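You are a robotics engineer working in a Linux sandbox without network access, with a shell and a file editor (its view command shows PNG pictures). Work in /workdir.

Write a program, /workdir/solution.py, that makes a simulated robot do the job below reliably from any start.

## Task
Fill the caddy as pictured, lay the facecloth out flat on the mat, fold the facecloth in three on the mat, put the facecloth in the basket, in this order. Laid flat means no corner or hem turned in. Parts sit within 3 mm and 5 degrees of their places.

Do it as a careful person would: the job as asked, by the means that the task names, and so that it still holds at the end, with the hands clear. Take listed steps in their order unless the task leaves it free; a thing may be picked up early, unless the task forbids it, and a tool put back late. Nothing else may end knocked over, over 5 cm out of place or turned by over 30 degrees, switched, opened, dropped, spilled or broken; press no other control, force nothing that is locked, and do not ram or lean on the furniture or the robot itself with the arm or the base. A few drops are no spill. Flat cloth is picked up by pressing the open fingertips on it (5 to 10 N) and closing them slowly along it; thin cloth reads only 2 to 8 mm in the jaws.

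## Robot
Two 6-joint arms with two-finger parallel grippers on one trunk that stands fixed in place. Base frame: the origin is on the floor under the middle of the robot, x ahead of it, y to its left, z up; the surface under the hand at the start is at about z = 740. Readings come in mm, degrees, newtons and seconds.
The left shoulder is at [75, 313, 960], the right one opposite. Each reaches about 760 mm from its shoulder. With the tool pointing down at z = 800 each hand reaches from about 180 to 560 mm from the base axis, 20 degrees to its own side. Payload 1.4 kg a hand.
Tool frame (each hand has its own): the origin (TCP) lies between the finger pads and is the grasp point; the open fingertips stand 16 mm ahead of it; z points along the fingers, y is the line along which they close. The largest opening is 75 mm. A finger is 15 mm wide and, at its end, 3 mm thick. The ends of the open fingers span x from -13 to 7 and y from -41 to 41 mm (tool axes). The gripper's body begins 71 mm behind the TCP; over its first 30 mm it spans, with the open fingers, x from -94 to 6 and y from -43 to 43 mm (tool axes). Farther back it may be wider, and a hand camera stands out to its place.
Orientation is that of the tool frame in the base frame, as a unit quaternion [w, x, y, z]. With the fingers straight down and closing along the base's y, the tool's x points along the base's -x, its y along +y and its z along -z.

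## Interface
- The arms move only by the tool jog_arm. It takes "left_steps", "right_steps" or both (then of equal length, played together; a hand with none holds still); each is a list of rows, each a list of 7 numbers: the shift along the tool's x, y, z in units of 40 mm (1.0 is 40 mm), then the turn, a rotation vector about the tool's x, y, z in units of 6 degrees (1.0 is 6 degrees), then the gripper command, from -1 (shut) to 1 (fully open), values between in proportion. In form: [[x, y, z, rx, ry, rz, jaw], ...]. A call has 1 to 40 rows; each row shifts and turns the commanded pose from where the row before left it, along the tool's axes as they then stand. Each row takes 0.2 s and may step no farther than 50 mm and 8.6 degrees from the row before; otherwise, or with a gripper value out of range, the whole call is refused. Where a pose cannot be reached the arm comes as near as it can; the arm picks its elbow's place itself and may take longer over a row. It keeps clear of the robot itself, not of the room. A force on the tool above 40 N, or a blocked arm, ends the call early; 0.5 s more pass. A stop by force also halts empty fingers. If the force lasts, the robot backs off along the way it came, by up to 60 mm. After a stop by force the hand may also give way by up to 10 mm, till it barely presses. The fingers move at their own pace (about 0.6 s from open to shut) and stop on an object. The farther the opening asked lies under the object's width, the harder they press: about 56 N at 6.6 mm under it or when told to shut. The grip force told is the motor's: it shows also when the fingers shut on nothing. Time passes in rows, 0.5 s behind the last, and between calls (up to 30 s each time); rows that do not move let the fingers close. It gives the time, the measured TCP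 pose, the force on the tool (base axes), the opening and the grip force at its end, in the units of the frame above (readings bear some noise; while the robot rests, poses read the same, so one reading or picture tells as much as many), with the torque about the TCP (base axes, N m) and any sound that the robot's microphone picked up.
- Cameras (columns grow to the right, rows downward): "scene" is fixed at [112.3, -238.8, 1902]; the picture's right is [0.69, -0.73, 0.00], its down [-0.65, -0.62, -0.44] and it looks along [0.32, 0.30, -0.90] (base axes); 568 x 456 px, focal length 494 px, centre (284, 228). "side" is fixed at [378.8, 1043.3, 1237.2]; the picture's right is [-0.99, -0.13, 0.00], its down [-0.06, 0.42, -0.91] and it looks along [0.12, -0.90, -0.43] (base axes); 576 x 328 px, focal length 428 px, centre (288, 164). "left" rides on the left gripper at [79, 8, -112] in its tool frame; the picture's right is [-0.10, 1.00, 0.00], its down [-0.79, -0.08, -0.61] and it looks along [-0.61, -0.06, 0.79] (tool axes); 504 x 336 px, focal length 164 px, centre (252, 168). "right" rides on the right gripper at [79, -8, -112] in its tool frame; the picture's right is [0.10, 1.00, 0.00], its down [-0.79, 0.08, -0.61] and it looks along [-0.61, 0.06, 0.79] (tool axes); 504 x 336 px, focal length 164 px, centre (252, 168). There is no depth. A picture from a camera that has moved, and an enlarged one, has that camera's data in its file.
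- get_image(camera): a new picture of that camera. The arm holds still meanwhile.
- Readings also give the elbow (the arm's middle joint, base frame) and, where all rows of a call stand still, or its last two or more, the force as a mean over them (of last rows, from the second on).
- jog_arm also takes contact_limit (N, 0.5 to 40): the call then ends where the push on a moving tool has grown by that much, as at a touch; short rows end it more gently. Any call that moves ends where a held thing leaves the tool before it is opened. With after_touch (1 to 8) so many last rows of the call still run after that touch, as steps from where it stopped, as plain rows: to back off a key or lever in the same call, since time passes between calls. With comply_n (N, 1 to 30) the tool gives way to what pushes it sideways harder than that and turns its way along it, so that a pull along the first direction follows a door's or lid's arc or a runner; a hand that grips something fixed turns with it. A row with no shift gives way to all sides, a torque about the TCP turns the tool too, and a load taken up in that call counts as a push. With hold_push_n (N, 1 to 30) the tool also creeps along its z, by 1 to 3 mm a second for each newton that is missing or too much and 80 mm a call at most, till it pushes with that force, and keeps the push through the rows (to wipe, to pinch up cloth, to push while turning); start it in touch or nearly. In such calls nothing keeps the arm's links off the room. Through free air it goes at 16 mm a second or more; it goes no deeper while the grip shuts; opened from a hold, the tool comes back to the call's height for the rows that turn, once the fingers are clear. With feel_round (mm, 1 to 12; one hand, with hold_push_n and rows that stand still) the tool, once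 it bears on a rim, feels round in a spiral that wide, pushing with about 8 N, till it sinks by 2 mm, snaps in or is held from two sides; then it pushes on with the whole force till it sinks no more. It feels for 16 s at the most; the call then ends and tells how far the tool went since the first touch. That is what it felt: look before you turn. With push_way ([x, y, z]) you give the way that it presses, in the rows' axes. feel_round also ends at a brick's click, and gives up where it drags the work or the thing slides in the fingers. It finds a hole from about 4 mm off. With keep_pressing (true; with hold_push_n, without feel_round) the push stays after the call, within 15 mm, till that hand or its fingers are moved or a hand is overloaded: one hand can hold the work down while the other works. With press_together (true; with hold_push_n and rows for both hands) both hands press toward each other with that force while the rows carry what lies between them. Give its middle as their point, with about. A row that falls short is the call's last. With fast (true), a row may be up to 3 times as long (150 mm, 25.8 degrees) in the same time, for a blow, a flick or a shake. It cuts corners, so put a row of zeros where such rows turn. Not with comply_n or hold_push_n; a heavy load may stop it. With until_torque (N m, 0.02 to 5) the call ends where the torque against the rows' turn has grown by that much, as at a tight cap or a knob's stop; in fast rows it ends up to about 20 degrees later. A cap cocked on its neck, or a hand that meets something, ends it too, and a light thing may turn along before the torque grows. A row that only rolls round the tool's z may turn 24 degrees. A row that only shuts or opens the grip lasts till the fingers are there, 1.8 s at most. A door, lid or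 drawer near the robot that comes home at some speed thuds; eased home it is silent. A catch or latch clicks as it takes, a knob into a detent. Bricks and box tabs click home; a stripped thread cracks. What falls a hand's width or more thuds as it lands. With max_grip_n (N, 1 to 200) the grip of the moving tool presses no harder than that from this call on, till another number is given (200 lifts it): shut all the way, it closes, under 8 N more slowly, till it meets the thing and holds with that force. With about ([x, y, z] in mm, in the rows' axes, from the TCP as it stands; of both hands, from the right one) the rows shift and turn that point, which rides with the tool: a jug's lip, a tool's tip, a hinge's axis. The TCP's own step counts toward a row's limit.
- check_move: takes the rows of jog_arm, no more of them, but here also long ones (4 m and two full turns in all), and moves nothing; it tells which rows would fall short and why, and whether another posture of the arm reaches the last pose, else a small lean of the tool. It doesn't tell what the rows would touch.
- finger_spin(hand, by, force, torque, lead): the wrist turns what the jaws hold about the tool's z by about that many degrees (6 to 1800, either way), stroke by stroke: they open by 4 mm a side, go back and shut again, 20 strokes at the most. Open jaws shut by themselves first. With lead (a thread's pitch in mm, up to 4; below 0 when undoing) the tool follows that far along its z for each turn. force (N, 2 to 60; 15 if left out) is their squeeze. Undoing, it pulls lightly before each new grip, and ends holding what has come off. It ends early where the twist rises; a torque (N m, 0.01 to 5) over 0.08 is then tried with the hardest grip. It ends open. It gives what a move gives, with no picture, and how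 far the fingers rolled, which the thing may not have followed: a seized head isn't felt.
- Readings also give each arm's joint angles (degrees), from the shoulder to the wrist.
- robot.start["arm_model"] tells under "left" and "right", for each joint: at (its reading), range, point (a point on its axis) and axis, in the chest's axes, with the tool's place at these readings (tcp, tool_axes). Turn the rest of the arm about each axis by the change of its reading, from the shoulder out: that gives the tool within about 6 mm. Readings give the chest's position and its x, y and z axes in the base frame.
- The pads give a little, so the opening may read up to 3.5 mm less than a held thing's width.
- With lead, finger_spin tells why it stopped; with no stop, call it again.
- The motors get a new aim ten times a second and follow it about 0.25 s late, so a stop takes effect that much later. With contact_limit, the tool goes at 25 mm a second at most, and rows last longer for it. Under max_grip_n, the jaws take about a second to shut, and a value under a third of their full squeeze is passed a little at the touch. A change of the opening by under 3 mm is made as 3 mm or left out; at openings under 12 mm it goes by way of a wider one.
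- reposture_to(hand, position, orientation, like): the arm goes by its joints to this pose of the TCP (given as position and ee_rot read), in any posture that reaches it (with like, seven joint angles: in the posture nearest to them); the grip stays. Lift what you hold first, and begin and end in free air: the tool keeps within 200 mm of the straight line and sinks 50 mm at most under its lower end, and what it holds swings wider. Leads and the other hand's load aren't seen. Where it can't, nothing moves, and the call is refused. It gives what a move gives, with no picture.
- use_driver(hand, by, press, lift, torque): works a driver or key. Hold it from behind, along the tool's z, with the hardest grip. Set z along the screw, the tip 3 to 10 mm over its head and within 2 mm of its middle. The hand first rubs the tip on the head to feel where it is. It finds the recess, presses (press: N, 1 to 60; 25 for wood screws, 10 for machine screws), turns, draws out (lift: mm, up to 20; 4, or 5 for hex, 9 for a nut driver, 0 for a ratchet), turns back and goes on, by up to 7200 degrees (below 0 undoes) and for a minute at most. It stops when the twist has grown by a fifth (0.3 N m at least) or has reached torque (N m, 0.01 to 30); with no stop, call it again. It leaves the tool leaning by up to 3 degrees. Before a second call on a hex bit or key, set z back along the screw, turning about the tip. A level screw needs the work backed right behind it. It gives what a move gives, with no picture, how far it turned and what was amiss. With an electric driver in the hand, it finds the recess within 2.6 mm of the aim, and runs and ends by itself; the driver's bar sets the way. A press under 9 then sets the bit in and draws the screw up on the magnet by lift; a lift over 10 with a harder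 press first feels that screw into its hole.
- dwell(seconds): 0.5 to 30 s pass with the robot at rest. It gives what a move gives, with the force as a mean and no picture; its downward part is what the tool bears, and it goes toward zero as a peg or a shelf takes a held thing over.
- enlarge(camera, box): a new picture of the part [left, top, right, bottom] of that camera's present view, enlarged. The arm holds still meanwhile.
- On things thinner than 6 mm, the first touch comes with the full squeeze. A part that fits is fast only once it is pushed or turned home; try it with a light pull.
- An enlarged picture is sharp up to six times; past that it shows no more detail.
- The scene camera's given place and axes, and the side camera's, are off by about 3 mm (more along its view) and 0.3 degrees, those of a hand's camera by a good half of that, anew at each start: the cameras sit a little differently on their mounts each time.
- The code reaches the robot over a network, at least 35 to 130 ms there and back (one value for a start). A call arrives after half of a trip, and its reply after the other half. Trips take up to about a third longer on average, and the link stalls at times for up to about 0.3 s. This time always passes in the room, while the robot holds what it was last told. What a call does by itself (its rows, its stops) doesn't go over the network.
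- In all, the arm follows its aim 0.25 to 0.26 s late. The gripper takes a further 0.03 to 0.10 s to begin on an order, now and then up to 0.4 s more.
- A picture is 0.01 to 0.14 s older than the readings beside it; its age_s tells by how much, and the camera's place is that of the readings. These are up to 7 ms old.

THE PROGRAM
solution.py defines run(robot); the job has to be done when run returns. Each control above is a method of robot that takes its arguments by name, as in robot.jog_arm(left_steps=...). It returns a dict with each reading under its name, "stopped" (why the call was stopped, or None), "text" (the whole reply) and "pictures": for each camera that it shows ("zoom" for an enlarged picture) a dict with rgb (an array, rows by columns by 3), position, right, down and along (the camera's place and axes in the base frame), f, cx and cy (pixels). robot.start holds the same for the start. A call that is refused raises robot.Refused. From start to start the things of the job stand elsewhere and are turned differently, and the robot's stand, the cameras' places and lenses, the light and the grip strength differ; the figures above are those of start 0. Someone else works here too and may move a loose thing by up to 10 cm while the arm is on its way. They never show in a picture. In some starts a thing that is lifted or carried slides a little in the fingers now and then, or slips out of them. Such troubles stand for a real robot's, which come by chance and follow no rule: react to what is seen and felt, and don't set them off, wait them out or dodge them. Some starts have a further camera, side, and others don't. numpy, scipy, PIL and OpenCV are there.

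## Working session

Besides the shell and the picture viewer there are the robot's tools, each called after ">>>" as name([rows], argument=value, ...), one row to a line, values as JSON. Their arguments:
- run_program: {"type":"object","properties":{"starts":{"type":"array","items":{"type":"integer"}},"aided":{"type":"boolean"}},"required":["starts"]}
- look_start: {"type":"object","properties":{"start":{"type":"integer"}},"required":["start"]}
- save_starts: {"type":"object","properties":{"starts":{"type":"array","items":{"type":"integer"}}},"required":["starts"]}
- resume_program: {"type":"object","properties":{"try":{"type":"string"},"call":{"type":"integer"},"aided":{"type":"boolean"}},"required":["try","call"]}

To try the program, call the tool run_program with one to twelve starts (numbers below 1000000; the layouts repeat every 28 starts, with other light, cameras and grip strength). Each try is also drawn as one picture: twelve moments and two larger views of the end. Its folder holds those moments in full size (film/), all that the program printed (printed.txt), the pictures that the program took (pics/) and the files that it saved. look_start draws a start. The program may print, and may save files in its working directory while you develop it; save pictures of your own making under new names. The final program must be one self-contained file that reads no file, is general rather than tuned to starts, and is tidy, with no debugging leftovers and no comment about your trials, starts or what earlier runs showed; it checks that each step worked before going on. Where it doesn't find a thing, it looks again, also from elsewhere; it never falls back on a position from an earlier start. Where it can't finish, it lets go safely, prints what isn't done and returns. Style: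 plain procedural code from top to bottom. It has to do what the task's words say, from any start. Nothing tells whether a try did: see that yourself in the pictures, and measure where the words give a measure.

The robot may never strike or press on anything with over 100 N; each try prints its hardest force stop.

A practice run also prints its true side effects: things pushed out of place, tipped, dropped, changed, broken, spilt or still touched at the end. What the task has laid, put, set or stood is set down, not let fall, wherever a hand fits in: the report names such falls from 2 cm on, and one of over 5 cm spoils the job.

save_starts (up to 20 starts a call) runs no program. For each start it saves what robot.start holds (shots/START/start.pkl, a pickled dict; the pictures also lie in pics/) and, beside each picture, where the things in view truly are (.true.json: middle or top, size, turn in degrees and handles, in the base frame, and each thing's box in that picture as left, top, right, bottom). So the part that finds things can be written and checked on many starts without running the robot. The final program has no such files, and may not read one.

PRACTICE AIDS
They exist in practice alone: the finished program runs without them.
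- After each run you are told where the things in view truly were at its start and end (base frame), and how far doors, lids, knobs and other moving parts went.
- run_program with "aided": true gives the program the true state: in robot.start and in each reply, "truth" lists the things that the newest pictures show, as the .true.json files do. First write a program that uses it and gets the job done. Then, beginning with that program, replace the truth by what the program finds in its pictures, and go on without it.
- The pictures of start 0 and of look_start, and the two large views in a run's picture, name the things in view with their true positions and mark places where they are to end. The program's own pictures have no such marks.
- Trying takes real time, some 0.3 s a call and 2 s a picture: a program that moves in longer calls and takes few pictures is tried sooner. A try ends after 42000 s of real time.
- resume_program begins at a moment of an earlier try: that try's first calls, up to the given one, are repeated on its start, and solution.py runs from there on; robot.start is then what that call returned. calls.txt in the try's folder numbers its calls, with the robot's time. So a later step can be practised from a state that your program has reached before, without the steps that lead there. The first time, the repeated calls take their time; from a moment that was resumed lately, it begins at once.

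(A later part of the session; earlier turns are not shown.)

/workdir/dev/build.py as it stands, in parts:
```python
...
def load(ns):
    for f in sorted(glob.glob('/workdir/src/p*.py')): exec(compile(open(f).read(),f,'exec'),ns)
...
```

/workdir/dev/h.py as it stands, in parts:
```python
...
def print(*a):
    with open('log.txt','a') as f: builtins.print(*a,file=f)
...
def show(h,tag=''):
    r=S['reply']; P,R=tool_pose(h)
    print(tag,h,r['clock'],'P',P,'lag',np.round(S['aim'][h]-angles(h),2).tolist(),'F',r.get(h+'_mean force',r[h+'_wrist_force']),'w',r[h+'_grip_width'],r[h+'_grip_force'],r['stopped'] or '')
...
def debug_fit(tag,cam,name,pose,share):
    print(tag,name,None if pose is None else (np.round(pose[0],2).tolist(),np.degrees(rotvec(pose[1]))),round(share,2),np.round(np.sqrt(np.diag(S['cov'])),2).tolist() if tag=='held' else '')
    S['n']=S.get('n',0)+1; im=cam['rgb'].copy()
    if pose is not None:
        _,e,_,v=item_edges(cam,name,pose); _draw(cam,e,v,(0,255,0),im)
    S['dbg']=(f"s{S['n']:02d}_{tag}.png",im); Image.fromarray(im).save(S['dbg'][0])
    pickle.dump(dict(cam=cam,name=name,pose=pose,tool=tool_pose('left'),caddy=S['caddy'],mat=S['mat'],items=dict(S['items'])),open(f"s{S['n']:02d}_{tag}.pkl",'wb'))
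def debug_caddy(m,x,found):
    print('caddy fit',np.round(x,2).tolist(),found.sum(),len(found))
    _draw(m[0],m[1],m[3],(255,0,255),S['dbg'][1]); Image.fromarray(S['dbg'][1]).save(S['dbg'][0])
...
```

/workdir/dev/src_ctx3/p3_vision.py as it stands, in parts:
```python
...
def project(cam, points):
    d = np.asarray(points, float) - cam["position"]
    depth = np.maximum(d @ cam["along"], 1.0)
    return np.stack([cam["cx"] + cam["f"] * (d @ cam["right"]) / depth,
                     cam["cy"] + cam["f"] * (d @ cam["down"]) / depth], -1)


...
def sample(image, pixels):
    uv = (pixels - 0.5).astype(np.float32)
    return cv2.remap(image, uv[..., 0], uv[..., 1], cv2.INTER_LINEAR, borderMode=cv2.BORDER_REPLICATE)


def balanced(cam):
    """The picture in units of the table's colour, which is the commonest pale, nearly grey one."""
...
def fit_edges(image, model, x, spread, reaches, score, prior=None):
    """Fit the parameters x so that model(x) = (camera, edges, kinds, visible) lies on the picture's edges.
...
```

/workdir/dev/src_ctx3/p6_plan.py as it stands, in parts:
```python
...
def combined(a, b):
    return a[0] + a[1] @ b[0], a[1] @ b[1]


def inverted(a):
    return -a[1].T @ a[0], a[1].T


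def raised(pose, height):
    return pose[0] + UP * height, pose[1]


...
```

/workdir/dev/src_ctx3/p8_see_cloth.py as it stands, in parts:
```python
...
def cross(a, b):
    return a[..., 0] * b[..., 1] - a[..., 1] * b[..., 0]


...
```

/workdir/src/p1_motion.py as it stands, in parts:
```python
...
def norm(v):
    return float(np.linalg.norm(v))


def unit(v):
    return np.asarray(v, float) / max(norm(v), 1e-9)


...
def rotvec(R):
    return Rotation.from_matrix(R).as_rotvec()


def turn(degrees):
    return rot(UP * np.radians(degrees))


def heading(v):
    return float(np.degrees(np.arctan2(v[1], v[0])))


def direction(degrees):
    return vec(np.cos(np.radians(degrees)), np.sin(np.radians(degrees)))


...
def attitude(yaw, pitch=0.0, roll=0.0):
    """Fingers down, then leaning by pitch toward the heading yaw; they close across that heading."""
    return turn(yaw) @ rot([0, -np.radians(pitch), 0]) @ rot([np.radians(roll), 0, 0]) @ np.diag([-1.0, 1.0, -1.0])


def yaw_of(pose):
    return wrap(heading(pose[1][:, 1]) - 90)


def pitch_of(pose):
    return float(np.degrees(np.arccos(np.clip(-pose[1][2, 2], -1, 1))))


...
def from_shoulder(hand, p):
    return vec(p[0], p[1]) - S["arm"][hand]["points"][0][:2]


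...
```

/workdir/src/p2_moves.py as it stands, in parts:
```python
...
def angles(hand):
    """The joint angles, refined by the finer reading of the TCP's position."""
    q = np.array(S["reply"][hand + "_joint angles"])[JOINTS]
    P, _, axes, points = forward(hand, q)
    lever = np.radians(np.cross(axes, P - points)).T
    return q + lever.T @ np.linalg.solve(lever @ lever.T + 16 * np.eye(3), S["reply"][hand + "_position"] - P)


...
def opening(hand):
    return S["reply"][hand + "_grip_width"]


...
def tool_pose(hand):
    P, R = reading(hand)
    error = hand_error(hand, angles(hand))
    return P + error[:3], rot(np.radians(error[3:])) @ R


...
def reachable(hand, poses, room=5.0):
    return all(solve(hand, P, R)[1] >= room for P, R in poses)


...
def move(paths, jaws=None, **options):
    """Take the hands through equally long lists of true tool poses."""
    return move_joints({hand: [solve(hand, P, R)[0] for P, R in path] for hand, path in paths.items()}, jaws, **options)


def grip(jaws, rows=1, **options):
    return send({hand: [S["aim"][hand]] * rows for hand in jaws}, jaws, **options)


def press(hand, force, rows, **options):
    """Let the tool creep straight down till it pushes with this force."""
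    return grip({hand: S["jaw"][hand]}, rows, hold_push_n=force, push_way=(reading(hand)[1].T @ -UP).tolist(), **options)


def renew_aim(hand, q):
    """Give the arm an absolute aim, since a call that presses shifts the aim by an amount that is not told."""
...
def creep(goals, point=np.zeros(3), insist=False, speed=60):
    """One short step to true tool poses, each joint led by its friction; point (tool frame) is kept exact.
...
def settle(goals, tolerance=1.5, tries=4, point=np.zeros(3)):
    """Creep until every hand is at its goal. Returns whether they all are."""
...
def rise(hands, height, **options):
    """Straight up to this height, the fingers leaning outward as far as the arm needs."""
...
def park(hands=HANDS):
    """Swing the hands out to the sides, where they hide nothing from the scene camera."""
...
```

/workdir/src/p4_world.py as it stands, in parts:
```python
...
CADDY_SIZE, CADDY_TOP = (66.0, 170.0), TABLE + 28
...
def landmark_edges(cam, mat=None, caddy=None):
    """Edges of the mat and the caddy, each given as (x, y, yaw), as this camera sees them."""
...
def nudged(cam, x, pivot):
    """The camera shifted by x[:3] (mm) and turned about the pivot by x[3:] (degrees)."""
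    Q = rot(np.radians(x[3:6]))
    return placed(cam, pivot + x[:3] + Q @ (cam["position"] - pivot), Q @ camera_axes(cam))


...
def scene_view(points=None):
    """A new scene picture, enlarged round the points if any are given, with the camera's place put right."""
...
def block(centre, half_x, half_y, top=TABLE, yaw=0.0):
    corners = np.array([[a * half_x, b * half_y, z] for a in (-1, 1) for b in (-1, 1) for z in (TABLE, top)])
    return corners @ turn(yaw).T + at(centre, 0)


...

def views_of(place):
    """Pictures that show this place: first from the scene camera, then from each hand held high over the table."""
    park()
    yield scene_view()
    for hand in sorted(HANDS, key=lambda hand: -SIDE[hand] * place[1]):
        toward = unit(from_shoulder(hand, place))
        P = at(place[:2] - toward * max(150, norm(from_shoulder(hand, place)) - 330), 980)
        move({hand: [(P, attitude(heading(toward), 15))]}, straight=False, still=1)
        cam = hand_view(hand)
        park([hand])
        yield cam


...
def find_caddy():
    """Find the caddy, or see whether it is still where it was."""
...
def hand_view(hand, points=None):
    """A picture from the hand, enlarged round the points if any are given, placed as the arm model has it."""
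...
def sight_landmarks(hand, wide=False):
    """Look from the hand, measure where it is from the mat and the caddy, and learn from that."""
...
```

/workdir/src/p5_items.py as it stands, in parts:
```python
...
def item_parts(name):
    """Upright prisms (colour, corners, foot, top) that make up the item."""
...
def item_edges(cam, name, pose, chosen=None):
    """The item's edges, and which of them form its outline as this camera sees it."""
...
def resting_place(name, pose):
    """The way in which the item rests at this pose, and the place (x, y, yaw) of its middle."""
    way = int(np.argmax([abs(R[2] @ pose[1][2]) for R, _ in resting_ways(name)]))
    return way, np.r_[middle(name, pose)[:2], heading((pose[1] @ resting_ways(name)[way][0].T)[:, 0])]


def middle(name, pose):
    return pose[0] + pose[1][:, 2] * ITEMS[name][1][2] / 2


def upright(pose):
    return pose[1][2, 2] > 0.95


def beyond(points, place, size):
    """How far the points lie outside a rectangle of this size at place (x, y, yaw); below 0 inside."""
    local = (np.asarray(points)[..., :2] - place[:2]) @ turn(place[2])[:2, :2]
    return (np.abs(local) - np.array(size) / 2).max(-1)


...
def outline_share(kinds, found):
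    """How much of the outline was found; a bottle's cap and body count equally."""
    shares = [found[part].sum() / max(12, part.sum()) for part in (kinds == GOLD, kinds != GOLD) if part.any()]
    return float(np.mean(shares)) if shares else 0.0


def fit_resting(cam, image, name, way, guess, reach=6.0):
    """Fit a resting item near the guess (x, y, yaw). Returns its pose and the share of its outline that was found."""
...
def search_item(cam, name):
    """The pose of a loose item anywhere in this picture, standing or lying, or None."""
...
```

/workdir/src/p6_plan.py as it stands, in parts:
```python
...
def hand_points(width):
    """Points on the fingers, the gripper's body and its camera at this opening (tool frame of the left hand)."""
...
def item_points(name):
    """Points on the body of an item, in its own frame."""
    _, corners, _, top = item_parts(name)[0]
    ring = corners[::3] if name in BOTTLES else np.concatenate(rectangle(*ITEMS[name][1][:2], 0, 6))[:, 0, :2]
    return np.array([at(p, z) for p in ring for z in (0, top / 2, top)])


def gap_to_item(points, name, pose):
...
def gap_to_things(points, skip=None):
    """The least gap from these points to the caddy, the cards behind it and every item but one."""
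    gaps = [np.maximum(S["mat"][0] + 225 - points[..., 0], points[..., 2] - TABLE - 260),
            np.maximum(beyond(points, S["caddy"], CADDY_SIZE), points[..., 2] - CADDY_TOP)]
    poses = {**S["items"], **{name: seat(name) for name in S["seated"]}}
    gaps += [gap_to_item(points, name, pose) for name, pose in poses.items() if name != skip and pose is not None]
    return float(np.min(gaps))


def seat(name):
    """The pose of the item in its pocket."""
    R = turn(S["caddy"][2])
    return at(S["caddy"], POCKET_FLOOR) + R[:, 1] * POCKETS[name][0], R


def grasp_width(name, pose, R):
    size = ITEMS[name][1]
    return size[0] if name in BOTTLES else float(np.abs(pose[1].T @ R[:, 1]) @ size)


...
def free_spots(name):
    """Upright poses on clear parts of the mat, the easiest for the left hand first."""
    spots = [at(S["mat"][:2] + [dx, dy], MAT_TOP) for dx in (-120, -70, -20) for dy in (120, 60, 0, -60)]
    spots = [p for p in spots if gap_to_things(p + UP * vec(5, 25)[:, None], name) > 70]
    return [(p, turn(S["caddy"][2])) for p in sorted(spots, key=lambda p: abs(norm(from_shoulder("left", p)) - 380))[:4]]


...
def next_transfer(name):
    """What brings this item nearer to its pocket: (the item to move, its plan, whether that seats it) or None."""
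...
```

```bash
cd /workdir; python3 - <<'E'
def sub(p,a,b,n=1):
    s=open(p).read(); assert s.count(a)>=1,(p,a); open(p,'w').write(s.replace(a,b) if n==0 else s.replace(a,b,n))
p='src/p4_world.py'
sub(p,'''def views_of(place):
    """Pictures that show this place: first from the scene camera, then from each hand held high over the table."""
    park()
    yield scene_view()
    for hand''','''def views_of(place, enlarge=()):
    """Pictures of this place, taken as they are asked for: from the scene camera, then from each hand held high.

    The scene camera's is the whole view, or one enlarged round each set of points given.
    """
    park()
    for points in enlarge or [None]:
        yield scene_view(points)
    for hand''')
E
cat > src/p7_caddy.py <<'E'


# ---------------------------------------------------------------- seeing the toiletries closely

def item_box(name, pose, margin=0.0):
    size = ITEMS[name][1]
    corners = np.array([[a, b, c] for a in (-1, 1) for b in (-1, 1) for c in (-1, 1)]) * (size / 2 + margin)
    return corners @ pose[1].T + middle(name, pose)


def survey_items():
    """Find the items that are not yet in the caddy."""
    missing = [name for name in ITEMS if name not in S["seated"]]
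    areas = [block(S["mat"][:2] + [-30, y], 210, 230, TABLE + 60) for y in (330, 40)]
    for cam in views_of(S["mat"][:2] + [-30, 300], areas):
        S["items"].update({name: search_item(cam, name) for name in missing})
        missing = [name for name in missing if S["items"][name] is None]
        if not missing:
            return


def sight_item(name):
    """Where the left hand's camera finds the item, looking first where it was last seen, or None."""
    pose = S["items"][name]
    cam = hand_view("left", item_box(name, pose, 16))
    seen, share = fit_resting(cam, balanced(cam), name, *resting_place(name, pose), 9)
    debug_fit("sight", cam, name, seen, share)  # dbg
    return seen if share > 0.45 else None


def moved(pose, x):
    return pose[0] + x[:3], rot(np.radians(x[3:6])) @ pose[1]


def fit_loosely(cam, image, name, pose, spread, reach, lowest):
    """Fit an item that may be shifted and tilted any way; only its outline above the height lowest is used."""
    def model(x):
        _, edges, kinds, visible = item_edges(cam, name, moved(pose, x))
        return cam, edges, kinds, visible & (edges[:, 0, 2] > lowest)

    scale = cam["f"] / norm(pose[0] - cam["position"])
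    x, kinds, found, _ = fit_edges(image, model, np.zeros(6), spread, np.geomspace(max(3, reach * scale), 2.5, 5), item_score)
    return moved(pose, x), outline_share(kinds[kinds != GOLD], found[kinds != GOLD])


def shadow_mask(cam, bodies, spread=9):
    """The pixels that these convex bodies, given by their corners, cover."""
    mask = np.zeros(cam["rgb"].shape[:2], np.uint8)
    for corners in bodies:
        if ((corners - cam["position"]) @ cam["along"]).min() > 10:
            cv2.fillConvexPoly(mask, cv2.convexHull(project(cam, corners).astype(np.int32)), 1)
    return cv2.dilate(mask, np.ones((spread, spread), np.uint8)).astype(np.float32)


def item_hull(name, pose):
    return [np.array([at(p, z) for p in corners for z in (foot, top)]) @ pose[1].T + pose[0]
            for _, corners, foot, top in item_parts(name)]


def sight_at_pocket(name, pose, spread, lowest=-np.inf):
    """Measure in one picture how an item near this pose stands to its pocket. Returns its pose, or None.

    The pose is given as if the caddy stood just where it is believed to, so that the arm's errors drop out.
    """
    pivot = at(seat(name)[0], CADDY_TOP)
    cam = hand_view("left", np.r_[item_box(name, pose, 8), block(pivot, 40, 60, CADDY_TOP, S["caddy"][2])])
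    image, scale = balanced(cam), cam["f"] / norm(pivot - cam["position"])
    view = nudged(cam, S["offset"], pivot)
    debug_case(view, name, pose, spread, lowest)  # dbg
    fits = [fit_loosely(view, image, name, pose, np.array(spread) * slack, 4 * slack, lowest) for slack in (1, 2, 4)]
    pose, share = max(zip(fits, (0, 0.05, 0.12)), key=lambda fit: fit[0][1] - fit[1])[0]
    print("  fits", [round(f[1], 2) for f in fits])  # dbg
    debug_fit("held", view, name, pose, share)  # dbg
    others = [hull for other, p in item_poses().items() if other != name for hull in item_hull(other, p)]
    mask = shadow_mask(view, item_hull(name, pose) + others)

    def model(x):
        shifted, edges, kinds, visible = landmark_edges(nudged(view, x, pivot), caddy=S["caddy"])
        return shifted, edges, kinds, visible & (sample(mask, project(shifted, edges[None, :, 0]))[0] < 0.5)

    fits = [fit_edges(image, model, np.zeros(6), [4, 4, 3, 0.4, 0.4, 1.5], np.geomspace(r * scale, 2.5, 6), landmark_score)
            for r in (3, 9)]
    x, _, found, _ = max(fits, key=lambda fit: fit[2].sum())
    debug_caddy(model(x), x, found)  # dbg
    if share < 0.25 or found.sum() < max(15, 0.25 * len(found)):
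        return None
    S["offset"] = S["offset"] + x
    Q = rot(np.radians(x[3:]))
    return pivot + x[:3] + Q @ (pose[0] - pivot), Q @ pose[1]


def seated(name):
    """Whether the left hand's camera sees the item standing in its pocket."""
    seen = sight_at_pocket(name, seat(name), [1.5, 1.5, 3, 2, 2, 2], CADDY_TOP + 2)
    print("seated", None if seen is None else (seen[0] - seat(name)[0], np.degrees(rotvec(seen[1]))), true_item(name))  # dbg
    return seen is not None and norm(seen[0] - seat(name)[0]) < 5 and seen[1][2, 2] > 0.99


def inspect_pocket(name):
    """Go and look whether the item stands in its pocket."""
    views = [(seat(name)[0] + UP * 100, attitude(S["caddy"][2], pitch)) for pitch in range(10, 50, 5)]
    travel("left", next((view for view in views if reachable("left", [view])), views[-1]), {"left": 60})
    S["offset"] = np.zeros(6)
    return seated(name)


# ---------------------------------------------------------------- filling the caddy

ITEM_GRIP = 22.0            # newtons: firm, but kind to a carton


def holding(width):
    return abs(opening("left") - width + 1) < 4.5


def travel(hand, goal, jaws=None, height=890):
    """Go over everything on the table to this pose. Returns why it stopped early, or None."""
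    rise([hand], height)
    over = raised(goal, max(0, height - goal[0][2]))
    out = unit(from_shoulder(hand, goal[0]))
    choices = [(at(over[0][:2] - back * out, over[0][2]), rot(np.radians(lean) * vec(out[1], -out[0], 0)) @ goal[1])
               for back in (0, 20, 40) for lean in (0, 5, 10, 20)]
    return (move({hand: [next((pose for pose in choices if reachable(hand, [pose], 2)), goal)]}, jaws, straight=False)
            or move({hand: [goal]}, speed=150, still=1))


def take(name, grasp, width):
    """Bring the hand over the item and look again; grip it if it is still there. Returns its pose in the tool frame."""
    expected = S["items"][name]
    hover = raised(grasp, max(40, item_box(name, expected)[:, 2].max() + 32 - grasp[0][2]))
    if travel("left", hover, {"left": width + 16}):
        return None
    sight_landmarks("left")
    seen = sight_item(name)
    if seen is None or norm(middle(name, seen) - middle(name, expected)) > 12:
        return None
    if name in BOTTLES and upright(seen):
        seen = seen[0], expected[1]
    grasp = combined(seen, combined(inverted(expected), grasp))
    settle({"left": (at(grasp[0], hover[0][2]), grasp[1])}, 2.5, 3)
    if creep({"left": raised(grasp, 10)}):
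        return None
    settle({"left": grasp}, 1.8, 3)
    held = combined(inverted(tool_pose("left")), seen)
    grip({"left": 0}, max_grip_n=ITEM_GRIP)
    show("left", "gripped")  # dbg
    if not holding(width):
        grip({"left": width + 16})
        return None
    held[0][1] = 0
    return held


def carry_height(name, held, start, end, width):
    """The least height above the table at which hand and item pass everything on the way from start to end."""
    points = np.r_[hand_points(width), item_points(name) @ held[1].T + held[0]]
    for height in (45, 60, 75, 100, 120):
        (P0, R0), (P1, R1) = (combined((at(pose[0], TABLE + height), pose[1]), inverted(held)) for pose in (start, end))
        gaps = [gap_to_things(points @ (R0 @ rot(s * rotvec(R0.T @ R1))).T + P0 + s * (P1 - P0), name) for s in np.linspace(0, 1, 25)]
        if min(gaps[2:20]) > 13 and min(gaps) > 2:
            break
    return height


def carry(name, held, goal, width):
    """Carry the held item, no higher than need be, to above the goal. Returns whether it got there in the hand."""
    start = combined(tool_pose("left"), held)
    height = carry_height(name, held, start, goal, width)
    way = [combined((at(pose[0], TABLE + height), pose[1]), inverted(held)) for pose in (start, goal)]
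    stopped = move({"left": way}, speed=120)
    print("carry", height, stopped, opening("left"), true_item(name))  # dbg
    return not stopped and holding(width)


def insert(name, held, goal, width):
    """Bring the held item over its pocket by sight, then feel it in and press it home. Returns whether it sank."""
    size, square = ITEMS[name][1], name not in BOTTLES
    rim = at(goal[0], CADDY_TOP)
    ahead = at(direction(yaw_of(combined(goal, inverted(held)))), 0)
    aside = np.cross(UP, ahead)
    lean = np.radians(4.0 * square * ahead - (5.0 if name == "soap" else 7.5) * aside)
    dip = size[0] / 2 * abs(lean @ aside) + size[1] / 2 * abs(lean @ ahead)

    def tool_at(forward, left, depth, share):
        Q = rot(share * lean)
        return {"left": combined((rim + forward * ahead + left * square * aside - depth * Q[:, 2], Q @ goal[1]), inverted(held))}

    def depth():
        return CADDY_TOP - combined(tool_pose("left"), held)[0][2]

    S["offset"] = np.zeros(6)
    for attempt in range(5):
        leaning = (attempt + LEAN_FIRST) % 2
        settle(tool_at(0, 0, -15 - dip * leaning, leaning), 3, 2, held[0])
        tool = tool_pose("left")
        seen = sight_at_pocket(name, combined(tool, held), [2.5, 1.5, 2.5, 1.5, 3, 1.5]) if holding(width) else None
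        if seen is None:
            return False
        print("held change", combined(inverted(tool), seen)[0] - held[0], np.degrees(rotvec(combined(inverted(tool), seen)[1] @ held[1].T)), "foot", seen[0] - rim, true_item(name))  # dbg
        held = combined(inverted(tool), seen)
        if not square:
            goal = goal[0], turn(heading(ahead) - yaw_of(combined(goal, inverted(held)))) @ goal[1]
        if leaning:
            settle(tool_at(2.5, 2, -dip - 4, 1), 1.3, 4, held[0])
            for where in ((2.5, 2, 4, 1), (-1, -1, 5, 1), (-5, -4, 7, 1), (-2, -2, 11, 0.5), (0, 0, 11, 0)):
                creep(tool_at(*where), held[0])
        else:
            settle(tool_at(0, 0, -5, 0), 1.3, 4, held[0])
        print("before feel", leaning, combined(tool_pose("left"), held)[0] - rim, true_item(name), S["reply"]["clock"])  # dbg
        press("left", 7, 12, feel_round=4)
        print("after feel", combined(tool_pose("left"), held)[0] - rim, true_item(name), S["reply"]["clock"], S["reply"]["left_wrist_force"], [line for line in S["reply"]["text"].split("\n") if ": [" not in line and "truth" not in line[:8]][:2])  # dbg
        renew_aim("left", angles("left"))
        if depth() > 14:
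            return holding(width)
        print("BLOCKED", depth())  # dbg
        creep({"left": raised(tool_pose("left"), 12 + max(0, depth()))})
    return False


def let_go(width):
    """Open the left hand just enough and draw it straight up."""
    P, R = tool_pose("left")
    grip({"left": width + 6})
    creep({"left": (P + UP * 12, R)})
    creep({"left": (P + UP * 38, R)})


def set_down(name, held, goal, width):
    """Set the held item down at this pose."""
    carry(name, held, goal, width)
    if holding(width):
        settle({"left": raised(combined(goal, inverted(held)), 7)}, 3, 2)
        press("left", 2, 10)
        renew_aim("left", angles("left"))
        let_go(width + 6)


def transfer(name, plan, into_pocket):
    """Carry out a plan. Returns whether the item is then seen in its pocket."""
    grasp, width, goal = plan
    print("PLAN", name, into_pocket, round(yaw_of(grasp)), round(pitch_of(grasp)), goal[0], upright(goal), S["reply"]["clock"])  # dbg
    held = take(name, grasp, width)
    if held is None:
        print("NOT TAKEN", true_item(name))  # dbg
        return False
    if into_pocket and carry(name, held, goal, width) and insert(name, held, goal, width):
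        let_go(width)
        return seated(name) or inspect_pocket(name)
    if holding(width):
        print("SET DOWN")  # dbg
        set_down(name, held, (free_spots(name)[0][0], goal[1]) if into_pocket else goal, width)
    return False


def fill(name):
    """Put one item into its pocket, looking afresh before every attempt. Returns whether it is seen there."""
    for _ in range(10):
        find_caddy()
        survey_items()
        pose = S["items"][name]
        done = (pose is None or beyond(pose[0], S["caddy"], CADDY_SIZE) < 0) and inspect_pocket(name)
        step = None if done or pose is None else next_transfer(name)
        if done or step is not None and transfer(*step):
            S["seated"].append(name)
            return True
        if step is None: print("NO STEP", name, pose, true_item(name))  # dbg
    return False
E
python3 - <<'E'
def sub(p,a,b,n=1):
    s=open(p).read(); assert s.count(a)>=1,(p,a); open(p,'w').write(s.replace(a,b) if n==0 else s.replace(a,b,n))
p='/workdir/src/p6_plan.py'
sub(p,'''    poses = {**S["items"], **{name: seat(name) for name in S["seated"]}}
    gaps += [gap_to_item(points, name, pose) for name, pose in poses.items() if name != skip and pose is not None]
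''','''    gaps += [gap_to_item(points, name, pose) for name, pose in item_poses().items() if name != skip]
''')
sub(p,'''def grasp_width(''','''def item_poses():
    return {name: seat(name) if name in S["seated"] else pose for name, pose in S["items"].items()
            if pose is not None or name in S["seated"]}


def grasp_width(''')
E
python3 - <<'E'
import pickle
r=pickle.load(open('/workdir/shots/0/start.pkl','rb')); print(r.keys()); print(r['text'][:300])
import json; print(json.load(open('/workdir/shots/0/pics/000_scene.true.json'))['things'][:1])
E
grep -h "truth" /workdir/runs/0*/printed.txt | head -2 | cut -c1-300
```

```text
dict_keys(['stopped', 'text', 'clock', 'left_position', 'left_ee_rot', 'left_wrist_force', 'left_wrist_torque', 'left_grip_width', 'left_grip_force', 'left_joint angles', 'left_elbow', 'right_position', 'right_ee_rot', 'right_wrist_force', 'right_wrist_torque', 'right_grip_width', 'right_grip_force', 'right_joint angles', 'right_elbow', 'chest position', 'chest axes', 'pictures', 'arm_model'])
clock: 0.0
left_position: [226.8, 497.6, 964.1]
left_ee_rot: [-0.015, -0.001, 1.0, 0.002]
left_wrist_force: [-0.5, -0.3, 0.9]
left_wrist_torque: [0.02, 0.02, 0.0]
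left_grip_width: 75.0
left_grip_force: 0.0
left_joint angles: [-42.4, 4.7, 0.0, 103.6, 72.7, 91.4, -42.3]
left_elbow: [90.9, 328.1, 1223.
[{'name': 'orange shampoo bottle', 'centre': [450.0, 361.0, 778.0], 'size': [28.0, 28.0, 77.0], 'yaw': -56.0, 'tilt': 0, 'foot_top_z': [740.0, 817.0], 'box': [198, 181, 212, 203]}]
dict_keys(['stopped', 'text', 'clock', 'left_position', 'left_ee_rot', 'left_wrist_force', 'left_mean force', 'left_wrist_torque', 'left_grip_width', 'left_grip_force', 'left_joint angles', 'left_elbow', 'right_position', 'right_ee_rot', 'right_wrist_force', 'right_mean force', 'right_wrist_torque',
{'stopped': None, 'text': 'left hand would fall short: row 1, 2 (row 1: joint 4 at its end (1 is at the shoulder); short by 211.0 mm and 0.0 degrees; no clear posture reaches the last pose from here)', 'left hand would fall short': 'row 1, 2 (row 1: joint 4 at its end (1 is at the shoulder); short b
```

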